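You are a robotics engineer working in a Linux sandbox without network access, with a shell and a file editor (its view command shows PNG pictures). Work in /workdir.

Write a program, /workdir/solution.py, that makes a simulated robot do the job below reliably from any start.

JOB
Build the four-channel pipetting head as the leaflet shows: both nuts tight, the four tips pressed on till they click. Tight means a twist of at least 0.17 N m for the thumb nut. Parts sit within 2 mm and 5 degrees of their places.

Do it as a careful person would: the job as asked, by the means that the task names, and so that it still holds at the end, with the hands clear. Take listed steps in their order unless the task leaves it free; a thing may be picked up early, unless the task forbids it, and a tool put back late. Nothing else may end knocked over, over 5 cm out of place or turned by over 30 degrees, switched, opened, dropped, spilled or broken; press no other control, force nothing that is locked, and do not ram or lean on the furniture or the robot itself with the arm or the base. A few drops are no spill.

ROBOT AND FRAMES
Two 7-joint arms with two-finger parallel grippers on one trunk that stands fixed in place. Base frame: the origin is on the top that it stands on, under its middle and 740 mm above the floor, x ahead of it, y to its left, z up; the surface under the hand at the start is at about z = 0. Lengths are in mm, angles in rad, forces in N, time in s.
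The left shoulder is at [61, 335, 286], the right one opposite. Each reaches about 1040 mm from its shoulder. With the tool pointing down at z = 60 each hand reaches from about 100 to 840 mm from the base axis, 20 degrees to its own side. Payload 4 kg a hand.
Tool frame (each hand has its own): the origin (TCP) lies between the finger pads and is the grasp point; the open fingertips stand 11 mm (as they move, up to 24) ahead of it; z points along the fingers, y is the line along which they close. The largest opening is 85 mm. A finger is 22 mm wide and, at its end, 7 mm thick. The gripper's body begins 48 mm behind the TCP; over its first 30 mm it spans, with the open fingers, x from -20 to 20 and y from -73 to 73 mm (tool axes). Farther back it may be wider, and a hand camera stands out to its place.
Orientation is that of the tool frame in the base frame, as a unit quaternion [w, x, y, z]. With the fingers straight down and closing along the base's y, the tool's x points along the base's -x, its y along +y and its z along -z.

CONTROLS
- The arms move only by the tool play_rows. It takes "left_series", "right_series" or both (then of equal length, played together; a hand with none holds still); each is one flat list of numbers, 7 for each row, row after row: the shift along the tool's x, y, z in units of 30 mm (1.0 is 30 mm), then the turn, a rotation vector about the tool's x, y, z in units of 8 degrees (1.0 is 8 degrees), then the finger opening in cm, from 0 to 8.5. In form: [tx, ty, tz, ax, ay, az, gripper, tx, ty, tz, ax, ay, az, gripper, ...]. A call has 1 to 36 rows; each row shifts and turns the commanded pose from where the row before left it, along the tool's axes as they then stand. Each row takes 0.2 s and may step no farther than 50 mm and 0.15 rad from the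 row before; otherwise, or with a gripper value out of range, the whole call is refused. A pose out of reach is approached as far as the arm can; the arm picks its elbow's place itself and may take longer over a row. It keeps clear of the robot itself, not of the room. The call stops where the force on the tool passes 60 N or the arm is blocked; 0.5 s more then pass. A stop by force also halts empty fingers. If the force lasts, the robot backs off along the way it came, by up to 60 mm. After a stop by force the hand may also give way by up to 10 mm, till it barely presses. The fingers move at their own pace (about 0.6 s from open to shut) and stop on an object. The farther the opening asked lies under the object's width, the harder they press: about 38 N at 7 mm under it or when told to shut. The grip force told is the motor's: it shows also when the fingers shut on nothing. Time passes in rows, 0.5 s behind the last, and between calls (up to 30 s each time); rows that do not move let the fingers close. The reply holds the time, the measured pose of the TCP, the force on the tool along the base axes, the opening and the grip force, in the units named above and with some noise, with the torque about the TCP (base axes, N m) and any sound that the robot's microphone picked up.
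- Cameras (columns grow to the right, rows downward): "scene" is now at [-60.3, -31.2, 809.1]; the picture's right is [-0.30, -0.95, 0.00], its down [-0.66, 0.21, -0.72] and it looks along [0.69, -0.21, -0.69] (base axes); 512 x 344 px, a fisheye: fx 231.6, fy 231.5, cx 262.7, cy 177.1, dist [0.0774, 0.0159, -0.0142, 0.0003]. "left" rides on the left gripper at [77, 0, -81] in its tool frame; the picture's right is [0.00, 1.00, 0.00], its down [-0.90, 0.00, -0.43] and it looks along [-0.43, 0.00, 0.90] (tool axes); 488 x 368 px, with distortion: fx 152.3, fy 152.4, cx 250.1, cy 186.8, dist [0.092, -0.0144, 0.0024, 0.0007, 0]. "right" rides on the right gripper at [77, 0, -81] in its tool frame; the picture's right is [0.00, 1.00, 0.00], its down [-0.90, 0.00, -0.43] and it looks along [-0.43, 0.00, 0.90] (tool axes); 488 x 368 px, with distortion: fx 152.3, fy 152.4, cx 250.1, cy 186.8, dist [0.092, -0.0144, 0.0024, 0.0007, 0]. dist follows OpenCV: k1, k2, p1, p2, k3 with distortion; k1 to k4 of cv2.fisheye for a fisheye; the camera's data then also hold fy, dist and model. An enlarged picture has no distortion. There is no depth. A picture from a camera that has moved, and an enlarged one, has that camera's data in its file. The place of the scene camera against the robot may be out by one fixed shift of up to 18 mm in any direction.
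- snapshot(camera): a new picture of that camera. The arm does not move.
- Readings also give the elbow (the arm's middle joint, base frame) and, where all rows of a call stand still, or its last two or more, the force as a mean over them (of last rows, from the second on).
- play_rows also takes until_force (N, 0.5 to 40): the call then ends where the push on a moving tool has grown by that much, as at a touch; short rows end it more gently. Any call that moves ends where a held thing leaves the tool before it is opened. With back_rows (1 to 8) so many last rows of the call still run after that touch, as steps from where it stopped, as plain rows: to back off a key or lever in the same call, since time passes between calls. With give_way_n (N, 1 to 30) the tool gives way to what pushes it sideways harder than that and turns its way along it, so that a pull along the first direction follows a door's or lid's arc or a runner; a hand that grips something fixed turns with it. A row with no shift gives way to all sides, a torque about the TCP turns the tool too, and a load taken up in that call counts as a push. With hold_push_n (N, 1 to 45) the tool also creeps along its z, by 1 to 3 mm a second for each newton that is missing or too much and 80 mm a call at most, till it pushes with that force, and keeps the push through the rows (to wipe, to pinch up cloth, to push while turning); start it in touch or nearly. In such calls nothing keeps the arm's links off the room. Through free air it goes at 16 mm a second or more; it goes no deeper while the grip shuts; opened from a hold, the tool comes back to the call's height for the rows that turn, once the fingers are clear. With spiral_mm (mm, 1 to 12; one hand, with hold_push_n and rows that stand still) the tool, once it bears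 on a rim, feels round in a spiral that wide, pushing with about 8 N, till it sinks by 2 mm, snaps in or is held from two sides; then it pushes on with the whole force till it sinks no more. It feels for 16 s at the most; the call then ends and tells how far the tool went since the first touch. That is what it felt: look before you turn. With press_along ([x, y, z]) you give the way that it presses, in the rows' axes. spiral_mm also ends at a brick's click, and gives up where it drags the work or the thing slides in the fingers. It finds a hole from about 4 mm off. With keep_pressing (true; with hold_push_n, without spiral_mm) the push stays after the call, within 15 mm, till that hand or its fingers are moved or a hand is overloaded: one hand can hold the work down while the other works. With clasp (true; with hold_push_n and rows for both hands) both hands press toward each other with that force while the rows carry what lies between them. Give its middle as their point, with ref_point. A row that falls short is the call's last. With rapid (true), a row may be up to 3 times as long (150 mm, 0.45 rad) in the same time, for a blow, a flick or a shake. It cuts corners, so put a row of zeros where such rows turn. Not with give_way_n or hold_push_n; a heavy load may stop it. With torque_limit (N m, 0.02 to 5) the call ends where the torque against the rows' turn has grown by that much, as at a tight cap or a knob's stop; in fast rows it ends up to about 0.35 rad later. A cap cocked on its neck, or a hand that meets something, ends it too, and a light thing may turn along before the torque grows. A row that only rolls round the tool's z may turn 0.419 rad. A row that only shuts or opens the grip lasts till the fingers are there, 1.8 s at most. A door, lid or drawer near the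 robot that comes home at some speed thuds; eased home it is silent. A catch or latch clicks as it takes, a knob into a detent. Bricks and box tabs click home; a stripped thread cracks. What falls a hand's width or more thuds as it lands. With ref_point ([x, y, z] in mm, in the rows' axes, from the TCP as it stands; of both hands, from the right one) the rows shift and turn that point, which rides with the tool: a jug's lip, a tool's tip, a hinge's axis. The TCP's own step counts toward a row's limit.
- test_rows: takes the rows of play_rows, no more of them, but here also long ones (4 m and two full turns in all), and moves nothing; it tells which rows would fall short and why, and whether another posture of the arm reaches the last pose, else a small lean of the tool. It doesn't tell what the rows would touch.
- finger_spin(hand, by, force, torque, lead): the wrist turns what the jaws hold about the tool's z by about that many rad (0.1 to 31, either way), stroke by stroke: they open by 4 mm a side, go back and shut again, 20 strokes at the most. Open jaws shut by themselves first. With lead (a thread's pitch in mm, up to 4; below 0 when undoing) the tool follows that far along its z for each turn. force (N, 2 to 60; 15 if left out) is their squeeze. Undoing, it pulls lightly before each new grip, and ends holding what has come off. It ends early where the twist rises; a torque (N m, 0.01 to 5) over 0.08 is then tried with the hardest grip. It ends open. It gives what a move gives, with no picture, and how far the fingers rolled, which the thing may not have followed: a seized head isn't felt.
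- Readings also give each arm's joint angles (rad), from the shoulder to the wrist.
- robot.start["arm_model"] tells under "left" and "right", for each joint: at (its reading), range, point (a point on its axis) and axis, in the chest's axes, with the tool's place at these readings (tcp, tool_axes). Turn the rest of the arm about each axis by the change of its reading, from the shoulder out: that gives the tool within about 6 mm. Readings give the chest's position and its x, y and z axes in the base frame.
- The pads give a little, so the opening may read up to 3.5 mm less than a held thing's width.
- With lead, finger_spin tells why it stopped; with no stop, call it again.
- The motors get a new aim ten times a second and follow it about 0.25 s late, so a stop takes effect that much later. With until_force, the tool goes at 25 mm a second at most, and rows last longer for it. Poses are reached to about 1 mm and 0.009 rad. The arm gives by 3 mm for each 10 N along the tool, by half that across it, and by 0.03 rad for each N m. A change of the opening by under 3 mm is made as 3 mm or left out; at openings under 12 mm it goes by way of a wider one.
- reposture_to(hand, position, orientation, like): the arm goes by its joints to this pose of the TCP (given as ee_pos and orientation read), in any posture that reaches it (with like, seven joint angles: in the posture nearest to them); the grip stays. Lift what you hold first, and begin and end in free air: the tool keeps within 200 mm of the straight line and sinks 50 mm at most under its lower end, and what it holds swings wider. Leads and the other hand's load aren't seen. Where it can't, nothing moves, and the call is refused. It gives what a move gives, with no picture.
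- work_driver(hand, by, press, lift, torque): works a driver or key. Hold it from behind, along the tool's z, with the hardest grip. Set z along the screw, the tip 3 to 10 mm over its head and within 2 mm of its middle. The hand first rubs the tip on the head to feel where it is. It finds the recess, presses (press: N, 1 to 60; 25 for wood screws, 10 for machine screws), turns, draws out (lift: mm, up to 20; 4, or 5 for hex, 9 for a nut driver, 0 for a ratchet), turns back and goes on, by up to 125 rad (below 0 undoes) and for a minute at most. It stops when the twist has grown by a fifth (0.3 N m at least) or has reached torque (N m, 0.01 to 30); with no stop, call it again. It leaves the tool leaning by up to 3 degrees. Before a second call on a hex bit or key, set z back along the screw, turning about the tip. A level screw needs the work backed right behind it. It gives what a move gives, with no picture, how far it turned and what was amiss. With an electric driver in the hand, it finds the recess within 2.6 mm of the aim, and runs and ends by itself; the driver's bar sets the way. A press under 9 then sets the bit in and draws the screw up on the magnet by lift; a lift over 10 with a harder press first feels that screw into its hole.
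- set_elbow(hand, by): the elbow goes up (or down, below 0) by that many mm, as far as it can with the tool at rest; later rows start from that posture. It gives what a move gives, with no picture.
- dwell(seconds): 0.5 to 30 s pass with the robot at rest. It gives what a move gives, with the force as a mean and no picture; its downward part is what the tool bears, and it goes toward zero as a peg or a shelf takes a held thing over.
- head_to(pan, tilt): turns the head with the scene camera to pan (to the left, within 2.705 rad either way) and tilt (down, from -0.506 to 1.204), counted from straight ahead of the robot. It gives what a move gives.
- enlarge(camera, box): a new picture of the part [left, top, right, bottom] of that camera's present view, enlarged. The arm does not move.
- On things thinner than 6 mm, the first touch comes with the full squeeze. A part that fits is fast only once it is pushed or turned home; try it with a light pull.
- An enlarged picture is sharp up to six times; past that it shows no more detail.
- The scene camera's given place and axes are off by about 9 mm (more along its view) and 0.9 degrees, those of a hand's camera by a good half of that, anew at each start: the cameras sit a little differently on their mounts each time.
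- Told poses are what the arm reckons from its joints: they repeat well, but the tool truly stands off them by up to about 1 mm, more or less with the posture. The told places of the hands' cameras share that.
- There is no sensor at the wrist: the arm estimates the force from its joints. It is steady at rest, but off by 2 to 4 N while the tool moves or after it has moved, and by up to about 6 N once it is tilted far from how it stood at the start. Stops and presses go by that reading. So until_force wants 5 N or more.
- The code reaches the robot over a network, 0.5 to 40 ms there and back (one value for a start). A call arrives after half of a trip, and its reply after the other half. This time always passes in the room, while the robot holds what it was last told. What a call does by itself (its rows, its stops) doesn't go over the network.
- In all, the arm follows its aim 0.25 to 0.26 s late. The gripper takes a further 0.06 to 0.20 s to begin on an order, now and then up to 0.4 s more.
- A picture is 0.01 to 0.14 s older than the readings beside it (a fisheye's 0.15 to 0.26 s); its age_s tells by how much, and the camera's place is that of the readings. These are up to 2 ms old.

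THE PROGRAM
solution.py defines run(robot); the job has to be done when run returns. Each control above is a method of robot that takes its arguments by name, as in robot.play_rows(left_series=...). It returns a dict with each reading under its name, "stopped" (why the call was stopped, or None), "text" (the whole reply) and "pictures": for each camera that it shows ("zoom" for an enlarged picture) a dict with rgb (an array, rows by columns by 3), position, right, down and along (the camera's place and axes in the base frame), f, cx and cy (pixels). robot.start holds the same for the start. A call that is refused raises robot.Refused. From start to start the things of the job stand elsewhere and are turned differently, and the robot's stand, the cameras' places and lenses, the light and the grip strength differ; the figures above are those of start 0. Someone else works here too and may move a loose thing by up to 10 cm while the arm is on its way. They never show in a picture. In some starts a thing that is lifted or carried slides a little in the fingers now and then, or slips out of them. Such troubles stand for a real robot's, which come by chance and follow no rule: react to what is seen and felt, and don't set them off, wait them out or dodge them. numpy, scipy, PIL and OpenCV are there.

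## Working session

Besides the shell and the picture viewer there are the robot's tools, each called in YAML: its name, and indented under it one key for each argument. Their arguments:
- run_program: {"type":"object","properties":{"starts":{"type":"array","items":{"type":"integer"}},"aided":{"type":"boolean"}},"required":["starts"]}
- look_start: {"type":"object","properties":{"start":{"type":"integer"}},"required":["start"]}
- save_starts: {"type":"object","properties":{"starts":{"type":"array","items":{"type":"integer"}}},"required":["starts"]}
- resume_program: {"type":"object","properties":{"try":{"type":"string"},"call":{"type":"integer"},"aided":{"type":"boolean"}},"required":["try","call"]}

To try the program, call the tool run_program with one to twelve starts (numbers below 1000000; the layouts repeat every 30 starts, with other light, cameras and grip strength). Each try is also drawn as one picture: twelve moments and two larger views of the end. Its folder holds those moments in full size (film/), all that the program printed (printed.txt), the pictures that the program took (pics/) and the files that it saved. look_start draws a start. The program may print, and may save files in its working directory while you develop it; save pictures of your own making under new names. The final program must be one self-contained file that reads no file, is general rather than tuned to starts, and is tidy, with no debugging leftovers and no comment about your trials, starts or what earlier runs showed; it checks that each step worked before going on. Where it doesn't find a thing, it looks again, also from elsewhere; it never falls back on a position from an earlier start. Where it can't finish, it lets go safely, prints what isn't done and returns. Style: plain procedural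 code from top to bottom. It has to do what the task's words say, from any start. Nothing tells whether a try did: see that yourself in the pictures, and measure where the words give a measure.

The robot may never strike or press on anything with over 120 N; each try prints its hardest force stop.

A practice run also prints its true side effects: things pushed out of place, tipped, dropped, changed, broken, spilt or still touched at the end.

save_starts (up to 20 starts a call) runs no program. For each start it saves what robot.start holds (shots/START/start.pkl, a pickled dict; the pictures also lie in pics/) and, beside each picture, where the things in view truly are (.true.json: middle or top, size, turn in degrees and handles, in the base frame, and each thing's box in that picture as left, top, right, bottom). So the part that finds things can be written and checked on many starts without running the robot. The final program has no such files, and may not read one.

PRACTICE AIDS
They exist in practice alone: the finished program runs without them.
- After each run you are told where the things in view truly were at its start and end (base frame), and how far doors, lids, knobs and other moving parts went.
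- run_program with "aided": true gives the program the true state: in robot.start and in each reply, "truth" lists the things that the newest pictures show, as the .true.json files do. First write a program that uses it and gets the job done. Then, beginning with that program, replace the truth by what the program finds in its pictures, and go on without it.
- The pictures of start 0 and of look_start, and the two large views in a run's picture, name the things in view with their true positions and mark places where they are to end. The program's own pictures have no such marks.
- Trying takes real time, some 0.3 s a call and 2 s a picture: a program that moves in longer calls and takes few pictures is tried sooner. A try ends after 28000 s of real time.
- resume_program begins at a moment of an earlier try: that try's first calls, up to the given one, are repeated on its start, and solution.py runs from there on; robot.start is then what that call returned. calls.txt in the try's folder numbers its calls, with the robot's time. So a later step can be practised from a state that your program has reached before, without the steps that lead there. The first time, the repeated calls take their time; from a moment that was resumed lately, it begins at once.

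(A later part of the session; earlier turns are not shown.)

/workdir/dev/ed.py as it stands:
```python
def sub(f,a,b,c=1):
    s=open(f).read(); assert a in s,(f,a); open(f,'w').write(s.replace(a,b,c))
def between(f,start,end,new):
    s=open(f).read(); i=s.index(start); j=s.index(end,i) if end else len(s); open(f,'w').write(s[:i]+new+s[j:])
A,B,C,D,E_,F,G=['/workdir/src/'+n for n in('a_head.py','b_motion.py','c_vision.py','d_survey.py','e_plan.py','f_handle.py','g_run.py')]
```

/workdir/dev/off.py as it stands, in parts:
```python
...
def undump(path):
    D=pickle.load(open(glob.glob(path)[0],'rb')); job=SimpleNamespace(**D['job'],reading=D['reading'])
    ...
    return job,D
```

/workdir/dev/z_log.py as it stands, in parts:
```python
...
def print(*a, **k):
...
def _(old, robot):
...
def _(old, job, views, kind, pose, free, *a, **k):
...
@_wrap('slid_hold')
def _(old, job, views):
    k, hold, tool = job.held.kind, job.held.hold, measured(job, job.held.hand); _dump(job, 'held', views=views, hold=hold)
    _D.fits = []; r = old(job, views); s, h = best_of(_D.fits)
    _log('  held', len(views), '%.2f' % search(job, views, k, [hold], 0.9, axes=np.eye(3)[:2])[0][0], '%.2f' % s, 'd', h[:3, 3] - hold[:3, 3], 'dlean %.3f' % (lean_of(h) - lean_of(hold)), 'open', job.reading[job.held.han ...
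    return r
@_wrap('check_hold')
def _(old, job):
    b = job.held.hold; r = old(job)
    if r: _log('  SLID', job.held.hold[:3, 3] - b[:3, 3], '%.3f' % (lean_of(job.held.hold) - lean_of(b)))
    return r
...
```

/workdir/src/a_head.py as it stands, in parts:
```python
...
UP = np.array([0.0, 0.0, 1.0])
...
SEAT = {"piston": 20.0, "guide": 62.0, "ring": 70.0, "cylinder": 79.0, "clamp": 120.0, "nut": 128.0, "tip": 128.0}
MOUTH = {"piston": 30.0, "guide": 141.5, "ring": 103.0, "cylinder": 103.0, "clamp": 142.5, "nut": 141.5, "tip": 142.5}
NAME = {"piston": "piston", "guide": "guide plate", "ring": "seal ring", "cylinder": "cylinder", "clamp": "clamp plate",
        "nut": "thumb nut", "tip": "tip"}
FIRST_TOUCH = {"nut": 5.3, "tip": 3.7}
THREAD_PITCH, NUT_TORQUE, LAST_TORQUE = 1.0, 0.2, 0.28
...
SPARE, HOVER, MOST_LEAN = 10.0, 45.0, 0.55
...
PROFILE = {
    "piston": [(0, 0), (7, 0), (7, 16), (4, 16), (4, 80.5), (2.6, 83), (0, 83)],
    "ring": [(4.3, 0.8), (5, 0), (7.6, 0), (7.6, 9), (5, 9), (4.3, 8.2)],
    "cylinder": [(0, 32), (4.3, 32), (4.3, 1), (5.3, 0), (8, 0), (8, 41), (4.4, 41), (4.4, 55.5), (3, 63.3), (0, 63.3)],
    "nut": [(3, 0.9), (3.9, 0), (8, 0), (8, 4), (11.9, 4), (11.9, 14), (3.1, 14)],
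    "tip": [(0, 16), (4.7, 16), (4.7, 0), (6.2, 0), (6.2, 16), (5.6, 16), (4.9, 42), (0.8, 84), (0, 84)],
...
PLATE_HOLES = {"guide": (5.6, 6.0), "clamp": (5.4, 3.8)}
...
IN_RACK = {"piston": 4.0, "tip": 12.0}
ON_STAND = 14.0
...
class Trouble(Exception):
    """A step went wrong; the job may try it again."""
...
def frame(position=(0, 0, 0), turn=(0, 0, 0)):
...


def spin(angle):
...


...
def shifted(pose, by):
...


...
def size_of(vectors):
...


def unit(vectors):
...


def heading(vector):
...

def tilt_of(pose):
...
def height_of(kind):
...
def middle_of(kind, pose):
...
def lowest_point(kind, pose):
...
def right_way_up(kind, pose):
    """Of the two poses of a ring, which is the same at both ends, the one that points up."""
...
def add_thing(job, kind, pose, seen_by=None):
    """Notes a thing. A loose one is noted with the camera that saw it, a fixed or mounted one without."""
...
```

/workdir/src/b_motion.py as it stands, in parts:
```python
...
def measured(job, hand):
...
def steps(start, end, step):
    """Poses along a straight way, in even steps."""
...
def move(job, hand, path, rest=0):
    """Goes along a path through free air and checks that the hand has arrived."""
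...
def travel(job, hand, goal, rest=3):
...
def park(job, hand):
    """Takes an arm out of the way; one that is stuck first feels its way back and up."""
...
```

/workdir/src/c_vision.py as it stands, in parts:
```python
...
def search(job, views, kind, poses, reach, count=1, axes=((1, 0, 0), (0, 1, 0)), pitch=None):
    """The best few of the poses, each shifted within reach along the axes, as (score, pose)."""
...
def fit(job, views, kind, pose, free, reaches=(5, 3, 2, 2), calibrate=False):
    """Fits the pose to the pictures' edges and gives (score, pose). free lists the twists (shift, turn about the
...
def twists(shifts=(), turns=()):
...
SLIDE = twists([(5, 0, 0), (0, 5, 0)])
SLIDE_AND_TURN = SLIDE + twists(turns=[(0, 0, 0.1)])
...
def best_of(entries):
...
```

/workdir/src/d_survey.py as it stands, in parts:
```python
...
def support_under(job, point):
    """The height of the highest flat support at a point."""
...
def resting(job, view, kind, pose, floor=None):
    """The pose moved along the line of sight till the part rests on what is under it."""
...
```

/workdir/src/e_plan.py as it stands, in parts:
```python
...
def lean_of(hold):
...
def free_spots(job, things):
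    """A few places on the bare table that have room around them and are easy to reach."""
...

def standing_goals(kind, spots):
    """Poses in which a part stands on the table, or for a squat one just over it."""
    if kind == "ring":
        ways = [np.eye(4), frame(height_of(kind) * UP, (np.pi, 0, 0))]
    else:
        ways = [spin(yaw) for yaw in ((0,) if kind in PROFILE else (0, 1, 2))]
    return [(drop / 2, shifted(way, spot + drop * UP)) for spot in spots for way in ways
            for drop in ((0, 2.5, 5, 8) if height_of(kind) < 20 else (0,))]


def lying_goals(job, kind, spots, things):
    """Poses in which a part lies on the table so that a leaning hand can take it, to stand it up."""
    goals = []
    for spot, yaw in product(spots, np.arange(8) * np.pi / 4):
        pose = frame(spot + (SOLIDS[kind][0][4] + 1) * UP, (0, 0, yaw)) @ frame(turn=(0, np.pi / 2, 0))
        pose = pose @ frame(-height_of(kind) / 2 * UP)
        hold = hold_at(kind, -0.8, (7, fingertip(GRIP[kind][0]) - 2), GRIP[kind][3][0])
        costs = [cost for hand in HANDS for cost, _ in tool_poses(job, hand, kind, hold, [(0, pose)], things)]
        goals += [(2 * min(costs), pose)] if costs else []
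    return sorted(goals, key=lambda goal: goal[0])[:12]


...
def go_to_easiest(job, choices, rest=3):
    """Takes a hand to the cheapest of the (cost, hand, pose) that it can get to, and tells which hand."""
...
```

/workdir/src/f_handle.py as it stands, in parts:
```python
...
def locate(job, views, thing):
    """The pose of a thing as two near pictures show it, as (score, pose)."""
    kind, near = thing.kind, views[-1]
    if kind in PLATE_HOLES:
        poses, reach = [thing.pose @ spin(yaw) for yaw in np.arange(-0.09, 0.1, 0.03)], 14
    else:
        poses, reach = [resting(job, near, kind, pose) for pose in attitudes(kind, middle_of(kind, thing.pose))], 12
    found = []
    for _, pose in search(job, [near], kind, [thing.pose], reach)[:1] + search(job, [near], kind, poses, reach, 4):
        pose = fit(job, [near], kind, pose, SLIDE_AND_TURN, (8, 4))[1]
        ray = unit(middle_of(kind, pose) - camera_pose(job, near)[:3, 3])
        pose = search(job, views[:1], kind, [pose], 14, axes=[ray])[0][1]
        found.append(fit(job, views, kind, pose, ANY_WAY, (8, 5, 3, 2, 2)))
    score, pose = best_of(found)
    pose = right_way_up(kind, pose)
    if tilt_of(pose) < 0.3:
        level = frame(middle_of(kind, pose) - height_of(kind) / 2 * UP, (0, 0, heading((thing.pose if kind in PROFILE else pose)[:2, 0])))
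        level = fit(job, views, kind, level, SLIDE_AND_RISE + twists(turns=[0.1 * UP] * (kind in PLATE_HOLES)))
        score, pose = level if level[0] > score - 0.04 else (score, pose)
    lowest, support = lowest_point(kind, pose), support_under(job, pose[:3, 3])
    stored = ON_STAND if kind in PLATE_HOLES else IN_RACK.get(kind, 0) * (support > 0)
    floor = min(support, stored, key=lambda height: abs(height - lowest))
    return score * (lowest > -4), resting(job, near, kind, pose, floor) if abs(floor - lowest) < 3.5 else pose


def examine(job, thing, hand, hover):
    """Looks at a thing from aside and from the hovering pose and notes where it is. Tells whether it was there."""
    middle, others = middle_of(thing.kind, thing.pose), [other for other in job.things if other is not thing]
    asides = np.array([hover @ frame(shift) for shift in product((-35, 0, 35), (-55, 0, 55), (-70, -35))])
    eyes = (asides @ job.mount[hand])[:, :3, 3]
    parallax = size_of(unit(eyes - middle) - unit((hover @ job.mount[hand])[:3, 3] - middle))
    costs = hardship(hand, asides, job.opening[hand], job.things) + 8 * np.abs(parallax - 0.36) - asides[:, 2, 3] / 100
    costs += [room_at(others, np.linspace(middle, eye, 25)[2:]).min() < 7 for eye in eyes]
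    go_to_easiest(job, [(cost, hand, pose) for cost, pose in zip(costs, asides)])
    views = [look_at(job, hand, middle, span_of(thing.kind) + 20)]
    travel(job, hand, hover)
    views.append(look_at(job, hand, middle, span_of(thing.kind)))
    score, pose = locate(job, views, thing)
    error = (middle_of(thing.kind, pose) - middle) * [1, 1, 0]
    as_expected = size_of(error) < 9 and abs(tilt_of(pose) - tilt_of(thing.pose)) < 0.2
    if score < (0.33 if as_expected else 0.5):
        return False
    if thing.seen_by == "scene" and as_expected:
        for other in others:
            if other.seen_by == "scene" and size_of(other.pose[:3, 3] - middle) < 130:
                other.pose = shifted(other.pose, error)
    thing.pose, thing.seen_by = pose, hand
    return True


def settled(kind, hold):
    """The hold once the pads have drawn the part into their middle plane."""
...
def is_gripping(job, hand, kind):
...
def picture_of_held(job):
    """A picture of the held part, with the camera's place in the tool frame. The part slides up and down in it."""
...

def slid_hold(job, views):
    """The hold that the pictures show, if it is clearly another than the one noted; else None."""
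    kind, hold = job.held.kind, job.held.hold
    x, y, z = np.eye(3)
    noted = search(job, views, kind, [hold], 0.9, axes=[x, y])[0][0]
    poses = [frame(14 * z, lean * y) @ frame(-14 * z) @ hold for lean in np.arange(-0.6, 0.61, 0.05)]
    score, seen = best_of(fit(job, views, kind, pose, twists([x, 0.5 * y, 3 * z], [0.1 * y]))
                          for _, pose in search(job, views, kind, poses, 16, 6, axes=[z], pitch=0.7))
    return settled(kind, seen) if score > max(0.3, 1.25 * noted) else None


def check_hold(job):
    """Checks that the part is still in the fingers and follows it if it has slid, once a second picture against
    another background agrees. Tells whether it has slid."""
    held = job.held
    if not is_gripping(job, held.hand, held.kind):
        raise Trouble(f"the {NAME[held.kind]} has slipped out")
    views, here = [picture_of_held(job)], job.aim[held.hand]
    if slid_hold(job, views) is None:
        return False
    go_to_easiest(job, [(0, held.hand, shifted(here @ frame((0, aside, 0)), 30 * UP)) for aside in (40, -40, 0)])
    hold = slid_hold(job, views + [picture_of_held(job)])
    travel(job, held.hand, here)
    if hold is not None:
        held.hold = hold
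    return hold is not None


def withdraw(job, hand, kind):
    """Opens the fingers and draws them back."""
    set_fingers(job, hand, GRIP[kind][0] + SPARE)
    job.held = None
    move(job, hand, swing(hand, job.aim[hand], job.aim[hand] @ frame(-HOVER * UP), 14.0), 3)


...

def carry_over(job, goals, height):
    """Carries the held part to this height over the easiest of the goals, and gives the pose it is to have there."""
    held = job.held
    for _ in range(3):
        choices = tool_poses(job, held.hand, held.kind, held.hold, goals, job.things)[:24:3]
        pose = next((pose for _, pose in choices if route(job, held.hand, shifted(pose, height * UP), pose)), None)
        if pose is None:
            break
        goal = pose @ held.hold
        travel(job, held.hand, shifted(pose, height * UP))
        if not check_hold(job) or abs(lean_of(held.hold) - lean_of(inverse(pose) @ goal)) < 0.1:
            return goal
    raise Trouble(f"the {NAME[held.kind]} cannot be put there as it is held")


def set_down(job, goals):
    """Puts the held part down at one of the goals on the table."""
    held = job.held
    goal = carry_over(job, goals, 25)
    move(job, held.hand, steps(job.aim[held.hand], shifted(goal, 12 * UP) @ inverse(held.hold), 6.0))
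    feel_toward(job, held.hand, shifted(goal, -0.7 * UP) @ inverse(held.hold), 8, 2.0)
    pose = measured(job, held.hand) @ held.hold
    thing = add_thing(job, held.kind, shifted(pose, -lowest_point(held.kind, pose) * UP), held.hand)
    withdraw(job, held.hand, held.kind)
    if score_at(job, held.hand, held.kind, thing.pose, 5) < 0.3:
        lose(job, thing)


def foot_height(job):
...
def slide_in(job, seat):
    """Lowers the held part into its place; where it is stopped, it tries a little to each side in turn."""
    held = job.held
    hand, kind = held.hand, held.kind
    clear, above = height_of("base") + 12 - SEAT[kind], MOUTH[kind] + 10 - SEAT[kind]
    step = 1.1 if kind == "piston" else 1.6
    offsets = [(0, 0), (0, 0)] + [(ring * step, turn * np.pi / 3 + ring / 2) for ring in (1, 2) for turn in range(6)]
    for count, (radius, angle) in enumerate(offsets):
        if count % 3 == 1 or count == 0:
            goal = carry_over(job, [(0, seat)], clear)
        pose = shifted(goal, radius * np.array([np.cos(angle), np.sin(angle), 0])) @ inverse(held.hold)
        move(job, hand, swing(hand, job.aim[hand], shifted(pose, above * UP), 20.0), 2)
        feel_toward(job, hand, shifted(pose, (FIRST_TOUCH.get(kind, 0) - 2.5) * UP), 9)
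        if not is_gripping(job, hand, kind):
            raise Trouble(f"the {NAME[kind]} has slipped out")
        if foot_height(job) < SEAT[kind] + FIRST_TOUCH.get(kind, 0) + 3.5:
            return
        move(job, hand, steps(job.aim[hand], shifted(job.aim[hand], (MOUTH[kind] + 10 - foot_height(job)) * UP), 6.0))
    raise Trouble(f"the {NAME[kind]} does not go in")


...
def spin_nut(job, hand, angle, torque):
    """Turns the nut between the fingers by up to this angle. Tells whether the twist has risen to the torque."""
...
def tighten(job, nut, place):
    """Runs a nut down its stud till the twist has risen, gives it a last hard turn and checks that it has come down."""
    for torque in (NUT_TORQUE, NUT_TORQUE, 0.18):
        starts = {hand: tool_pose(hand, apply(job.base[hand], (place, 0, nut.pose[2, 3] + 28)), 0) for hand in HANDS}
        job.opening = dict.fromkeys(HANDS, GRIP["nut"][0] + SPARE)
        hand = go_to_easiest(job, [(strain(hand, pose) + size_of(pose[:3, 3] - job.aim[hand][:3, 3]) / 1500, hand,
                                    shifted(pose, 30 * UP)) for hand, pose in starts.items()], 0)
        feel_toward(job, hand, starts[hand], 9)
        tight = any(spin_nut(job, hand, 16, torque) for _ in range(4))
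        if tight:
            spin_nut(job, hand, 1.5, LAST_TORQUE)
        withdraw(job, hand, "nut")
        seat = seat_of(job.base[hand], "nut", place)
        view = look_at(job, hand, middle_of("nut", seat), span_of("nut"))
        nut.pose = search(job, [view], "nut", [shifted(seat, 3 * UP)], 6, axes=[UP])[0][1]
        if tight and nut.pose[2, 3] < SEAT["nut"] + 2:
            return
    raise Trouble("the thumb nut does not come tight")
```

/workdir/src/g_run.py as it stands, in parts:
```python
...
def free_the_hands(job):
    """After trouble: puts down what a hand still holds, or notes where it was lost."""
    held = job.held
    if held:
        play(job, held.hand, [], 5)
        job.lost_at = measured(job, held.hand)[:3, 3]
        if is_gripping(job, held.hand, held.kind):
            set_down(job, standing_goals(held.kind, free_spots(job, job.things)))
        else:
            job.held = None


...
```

```bash
cd /workdir && cat > /tmp/p.py <<'EOF'
exec(open('dev/ed.py').read())
between(F,'''    pose = right_way_up(kind, pose)
    if tilt_of(pose) < 0.3:''','def examine(','''    pose = right_way_up(kind, pose)
    lowest, support = lowest_point(kind, pose), support_under(job, pose[:3, 3])
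    stored = ON_STAND if kind in PLATE_HOLES else IN_RACK.get(kind, 0) * (support > 0)
    floor = min(support, stored, key=lambda height: abs(height - lowest))
    if tilt_of(pose) < 0.3 and abs(floor - lowest) < 9:
        yaw = heading((thing.pose if kind in PROFILE else pose)[:2, 0])
        level = resting(job, near, kind, frame(middle_of(kind, pose) - height_of(kind) / 2 * UP, yaw * UP), floor)
        level = fit(job, views, kind, level, SLIDE if kind in PROFILE else SLIDE_AND_TURN, (8, 5, 3, 2))
        if level[0] > score - 0.08:
            return level
    return score * (lowest > -4), resting(job, near, kind, pose, floor) if abs(floor - lowest) < 3.5 else pose


''')
between(F,'def slid_hold(','def withdraw(','''def slid_hold(job, views, knocked):
    """The hold that the pictures show, if it is clearly another than the one noted; else None. A part that has
    only been carried can have slid downward; one that has knocked against something can also have turned."""
    kind, hold = job.held.kind, job.held.hold
    x, y, z = np.eye(3)
    down = unit(-measured(job, job.held.hand)[2, :3] * [1, 0, 1])
    noted = search(job, views, kind, [hold], 0.9, axes=[x, y])[0][0]
    if knocked:
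        poses = [frame(14 * z, lean * y) @ frame(-14 * z) @ hold for lean in np.arange(-0.6, 0.61, 0.05)]
        rough, free = search(job, views, kind, poses, 16, 6, axes=[z], pitch=0.7), twists([x, 0.5 * y, 3 * z], [0.1 * y])
    else:
        rough = search(job, views, kind, [shifted(hold, 8 * down)], 8, 3, axes=[down], pitch=0.5)
        free = twists([0.1 * x, 0.3 * y, 3 * down])
    score, seen = best_of(fit(job, views, kind, pose, free) for _, pose in rough)
    return settled(kind, seen) if score > max(0.3, 1.25 * noted) else None


def check_hold(job, knocked):
    """Checks that the part is still in the fingers and follows it if it has slid, once a second picture against
    another background agrees. Tells whether it has slid."""
    held = job.held
    if not is_gripping(job, held.hand, held.kind):
        raise Trouble(f"the {NAME[held.kind]} has slipped out")
    views, here = [picture_of_held(job)], job.aim[held.hand]
    if slid_hold(job, views, knocked) is None:
        return False
    go_to_easiest(job, [(0, held.hand, shifted(here @ frame((0, aside, 0)), 30 * UP)) for aside in (40, -40, 0)])
    hold = slid_hold(job, views + [picture_of_held(job)], knocked)
    travel(job, held.hand, here)
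    if hold is not None:
        held.hold = hold
    return hold is not None


''')
sub(F,'def carry_over(job, goals, height):','def carry_over(job, goals, height, knocked=False):')
sub(F,'if not check_hold(job) or','if not check_hold(job, knocked) or')
sub(F,'goal = carry_over(job, [(0, seat)], clear)','goal = carry_over(job, [(0, seat)], clear, count > 0)')
sub(F,'''    step = 1.1 if''','''    depth = SEAT[kind] + FIRST_TOUCH.get(kind, 0)
    step = 1.1 if''')
sub(F,'if foot_height(job) < SEAT[kind] + FIRST_TOUCH.get(kind, 0) + 3.5:','if foot_height(job) < depth + min(8, 0.6 * (MOUTH[kind] - depth)):')
sub(F,'''            spin_nut(job, hand, 1.5, LAST_TORQUE)
        withdraw(job, hand, "nut")
''','''            spin_nut(job, hand, 0.6, LAST_TORQUE)
        withdraw(job, hand, "nut")
        move(job, hand, steps(job.aim[hand], job.aim[hand] @ spin(-job.reading[hand + "_joint angles"][6])), 3)
''')
between(E_,'def standing_goals(','def lying_goals(','''def standing_goals(kind, spots):
    """Poses in which a part stands on the table, or from which a squat one falls onto its foot."""
    ways = [(0, spin(yaw)) for yaw in ((0,) if kind in PROFILE else (0, 1, 2))]
    if kind in ("ring", "nut"):
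        ways += [(drop / 2, frame(drop * UP)) for drop in (3, 7)]
        ways += [(2, frame(5.5 * UP, yaw * UP) @ frame(turn=(0, FALLS_BACK[kind], 0))) for yaw in np.arange(8) * np.pi / 4]
    if kind == "ring":
        ways += [(cost, way @ frame(height_of(kind) * UP, (np.pi, 0, 0))) for cost, way in ways]
    return [(cost, shifted(way, spot)) for spot in spots for cost, way in ways]


''')
sub(A,'''FIRST_TOUCH = {''','''FALLS_BACK = {"ring": 0.55, "nut": 0.35}
FIRST_TOUCH = {''')
sub(F,'''    pose = measured(job, held.hand) @ held.hold
    thing = add_thing(job, held.kind, shifted(pose, -lowest_point(held.kind, pose) * UP), held.hand)
''','''    pose = right_way_up(held.kind, measured(job, held.hand) @ held.hold)
    if held.kind in FALLS_BACK and tilt_of(pose) < 0.8:
        pose = frame(pose[:3, 3])
    thing = add_thing(job, held.kind, shifted(pose, -lowest_point(held.kind, pose) * UP), held.hand)
''')
sub(G,'''        if is_gripping(job, held.hand, held.kind):
            set_down(job, standing_goals(held.kind, free_spots(job, job.things)))
        else:
            job.held = None
''','''        if not is_gripping(job, held.hand, held.kind):
            job.held = None
            return
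        spots = free_spots(job, job.things)
        lying = lying_goals(job, held.kind, spots, job.things) if abs(lean_of(held.hold)) > MOST_LEAN else []
        try:
            set_down(job, standing_goals(held.kind, spots) + [(cost + 10, pose) for cost, pose in lying])
        except Trouble:
            park(job, held.hand)
            raise
''')
z='/workdir/dev/z_log.py'
sub(z,'''def _(old, job, views):
    k, hold''','''def _(old, job, views, knocked):
    k, hold''')
sub(z,'r = old(job, views); s, h','r = old(job, views, knocked); s, h')
sub(z,'''def _(old, job):
    b = job.held.hold; r = old(job)''','''def _(old, job, knocked):
    b = job.held.hold; r = old(job, knocked)''')
EOF
python3 /tmp/p.py && cat > dev/e10.py <<'EOF'
# re-run locate on all loc dumps, compare with truth
exec(open('dev/off.py').read())
NM={'piston':'piston','ring':'seal ring','cylinder':'cylinder','guide':'guide plate','clamp':'clamp plate','tip':'pipette tip','nut':'thumb nut'}
for p in sorted(glob.glob(sys.argv[1])):
    job,D=undump(p); th=D['thing']
    if th.kind not in sys.argv[2].split(','): continue
    s,pose=locate(job,D['views'],th); m=middle_of(th.kind,pose)
    c=[m-t['centre'] for t in D['truth'] if t['name']==NM[th.kind]]; c=[e for e in c if size_of(e)<15]
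    print(p[5:16],p[-11:-8],th.kind,'%.2f'%s,pose[:3,3],'tilt %.2f'%tilt_of(pose),c[0] if c else '')
EOF
python3 dev/e10.py 'runs/022*/dbg/*loc.pkl' tip,nut
```

```text
022_start31 064 nut 0.62 [498.7  -77.02   0.  ] tilt 0.00 
022_start33 046 nut 0.65 [488.09 -93.47   0.  ] tilt 0.00 
022_start33 049 nut 0.59 [ 227.51 -148.1     0.  ] tilt 0.00 
022_start33 052 tip 0.54 [ 273.63 -306.56   12.  ] tilt 0.00 [-0.37 -0.56  0.  ]
022_start33 055 tip 0.53 [ 291.69 -268.59   12.  ] tilt 0.00 [-0.31 -0.59  0.  ]
022_start33 058 tip 0.55 [ 255.25 -344.33   12.  ] tilt 0.00 
022_start33 062 tip 0.44 [ 236.94 -382.38   12.  ] tilt 0.00 
022_start34 053 nut 0.64 [ 152.12 -134.96    0.  ] tilt 0.00 
022_start34 056 nut 0.67 [127.33 -44.44   0.  ] tilt 0.00 
022_start34 059 tip 0.57 [ 303.49 -213.38   12.  ] tilt 0.00 [-0.51  0.62  0.  ]
022_start34 062 tip 0.58 [ 311.05 -297.95   12.  ] tilt 0.00 
022_start34 066 tip 0.62 [ 306.63 -255.33   12.  ] tilt 0.00 [-1.37  0.67  0.  ]
022_start34 070 tip 0.62 [ 314.54 -339.73   12.  ] tilt 0.00 
022_start35 048 nut 0.80 [436.85  75.22   0.  ] tilt 0.00 
022_start35 051 nut 0.73 [218.     1.18   0.  ] tilt 0.00 
022_start35 054 tip 0.62 [ 387.62 -229.83   12.  ] tilt 0.00 
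022_start35 057 tip 0.64 [ 394.33 -187.18   12.  ] tilt 0.00 [0.33 0.82 0.  ]
022_start35 060 tip 0.61 [ 381.46 -271.05   12.  ] tilt 0.00 
022_start35 063 tip 0.67 [ 400.38 -146.04   12.  ] tilt 0.00 [-0.62 -0.04  0.  ]
022_start36 047 nut 0.63 [ 325.45 -185.03    0.  ] tilt 0.00 [ 0.45 -0.03  0.  ]
022_start38 048 nut 0.68 [ 337.02 -234.63    0.  ] tilt 0.00 
022_start40 056 nut 0.75 [ 199.27 -186.98    0.  ] tilt 0.00 
022_start40 059 nut 0.62 [ 214.54 -355.52    0.  ] tilt 0.00 
022_start40 062 tip 0.52 [ 341.73 -405.47   12.  ] tilt 0.00 
022_start40 065 tip 0.53 [ 348.21 -321.56   12.  ] tilt 0.00 [-0.79 -0.56  0.  ]
022_start40 069 tip 0.57 [ 344.93 -363.45   12.  ] tilt 0.00 
022_start40 080 tip 0.57 [ 351.53 -279.79   12.  ] tilt 0.00 [-0.47 -0.79  0.  ]
022_start40 083 tip 0.50 [ 478.99 -522.12    0.  ] tilt 0.00 
```

```bash
cd /workdir && ls && wc -l src/*.py dev/*.py && cat dev/b.sh && ls runs | tail -30
```

```text
dbg
dev
log.txt
old
pics
runs
shots
solution.py
src
start0
   199 src/a_head.py
   307 src/b_motion.py
   335 src/c_vision.py
   126 src/d_survey.py
   151 src/e_plan.py
   276 src/f_handle.py
   181 src/g_run.py
    31 dev/calbase.py
    14 dev/dbg.py
    29 dev/e1.py
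     9 dev/e10.py
    23 dev/e2.py
    40 dev/e3.py
    13 dev/e4.py
    10 dev/e5.py
     7 dev/e6.py
    19 dev/e7.py
    20 dev/e8.py
    12 dev/e9.py
     5 dev/ed.py
    66 dev/meas.py
    14 dev/mont.py
    21 dev/mos.py
    23 dev/off.py
    17 dev/ortho.py
    17 dev/sl.py
    43 dev/t1.py
    29 dev/t2.py
    24 dev/t3.py
    31 dev/t4.py
    48 dev/t5.py
    24 dev/t6.py
    80 dev/t7.py
    19 dev/t8.py
    21 dev/t9.py
    56 dev/tlib.py
    43 dev/xlib.py
   131 dev/z_log.py
     6 dev/z_smoke.py
  2520 total
#!/bin/bash
cat "$@" > /workdir/solution.py
017_start47
017_start7
018_start0
018_start1
018_start47
018_start7
019_start7
020_start30
020_start31
020_start32
020_start33
020_start34
020_start35
020_start36
020_start37
020_start38
020_start39
020_start40
020_start41
021_start39
022_start30
022_start31
022_start32
022_start33
022_start34
022_start35
022_start36
022_start37
022_start38
022_start40
```

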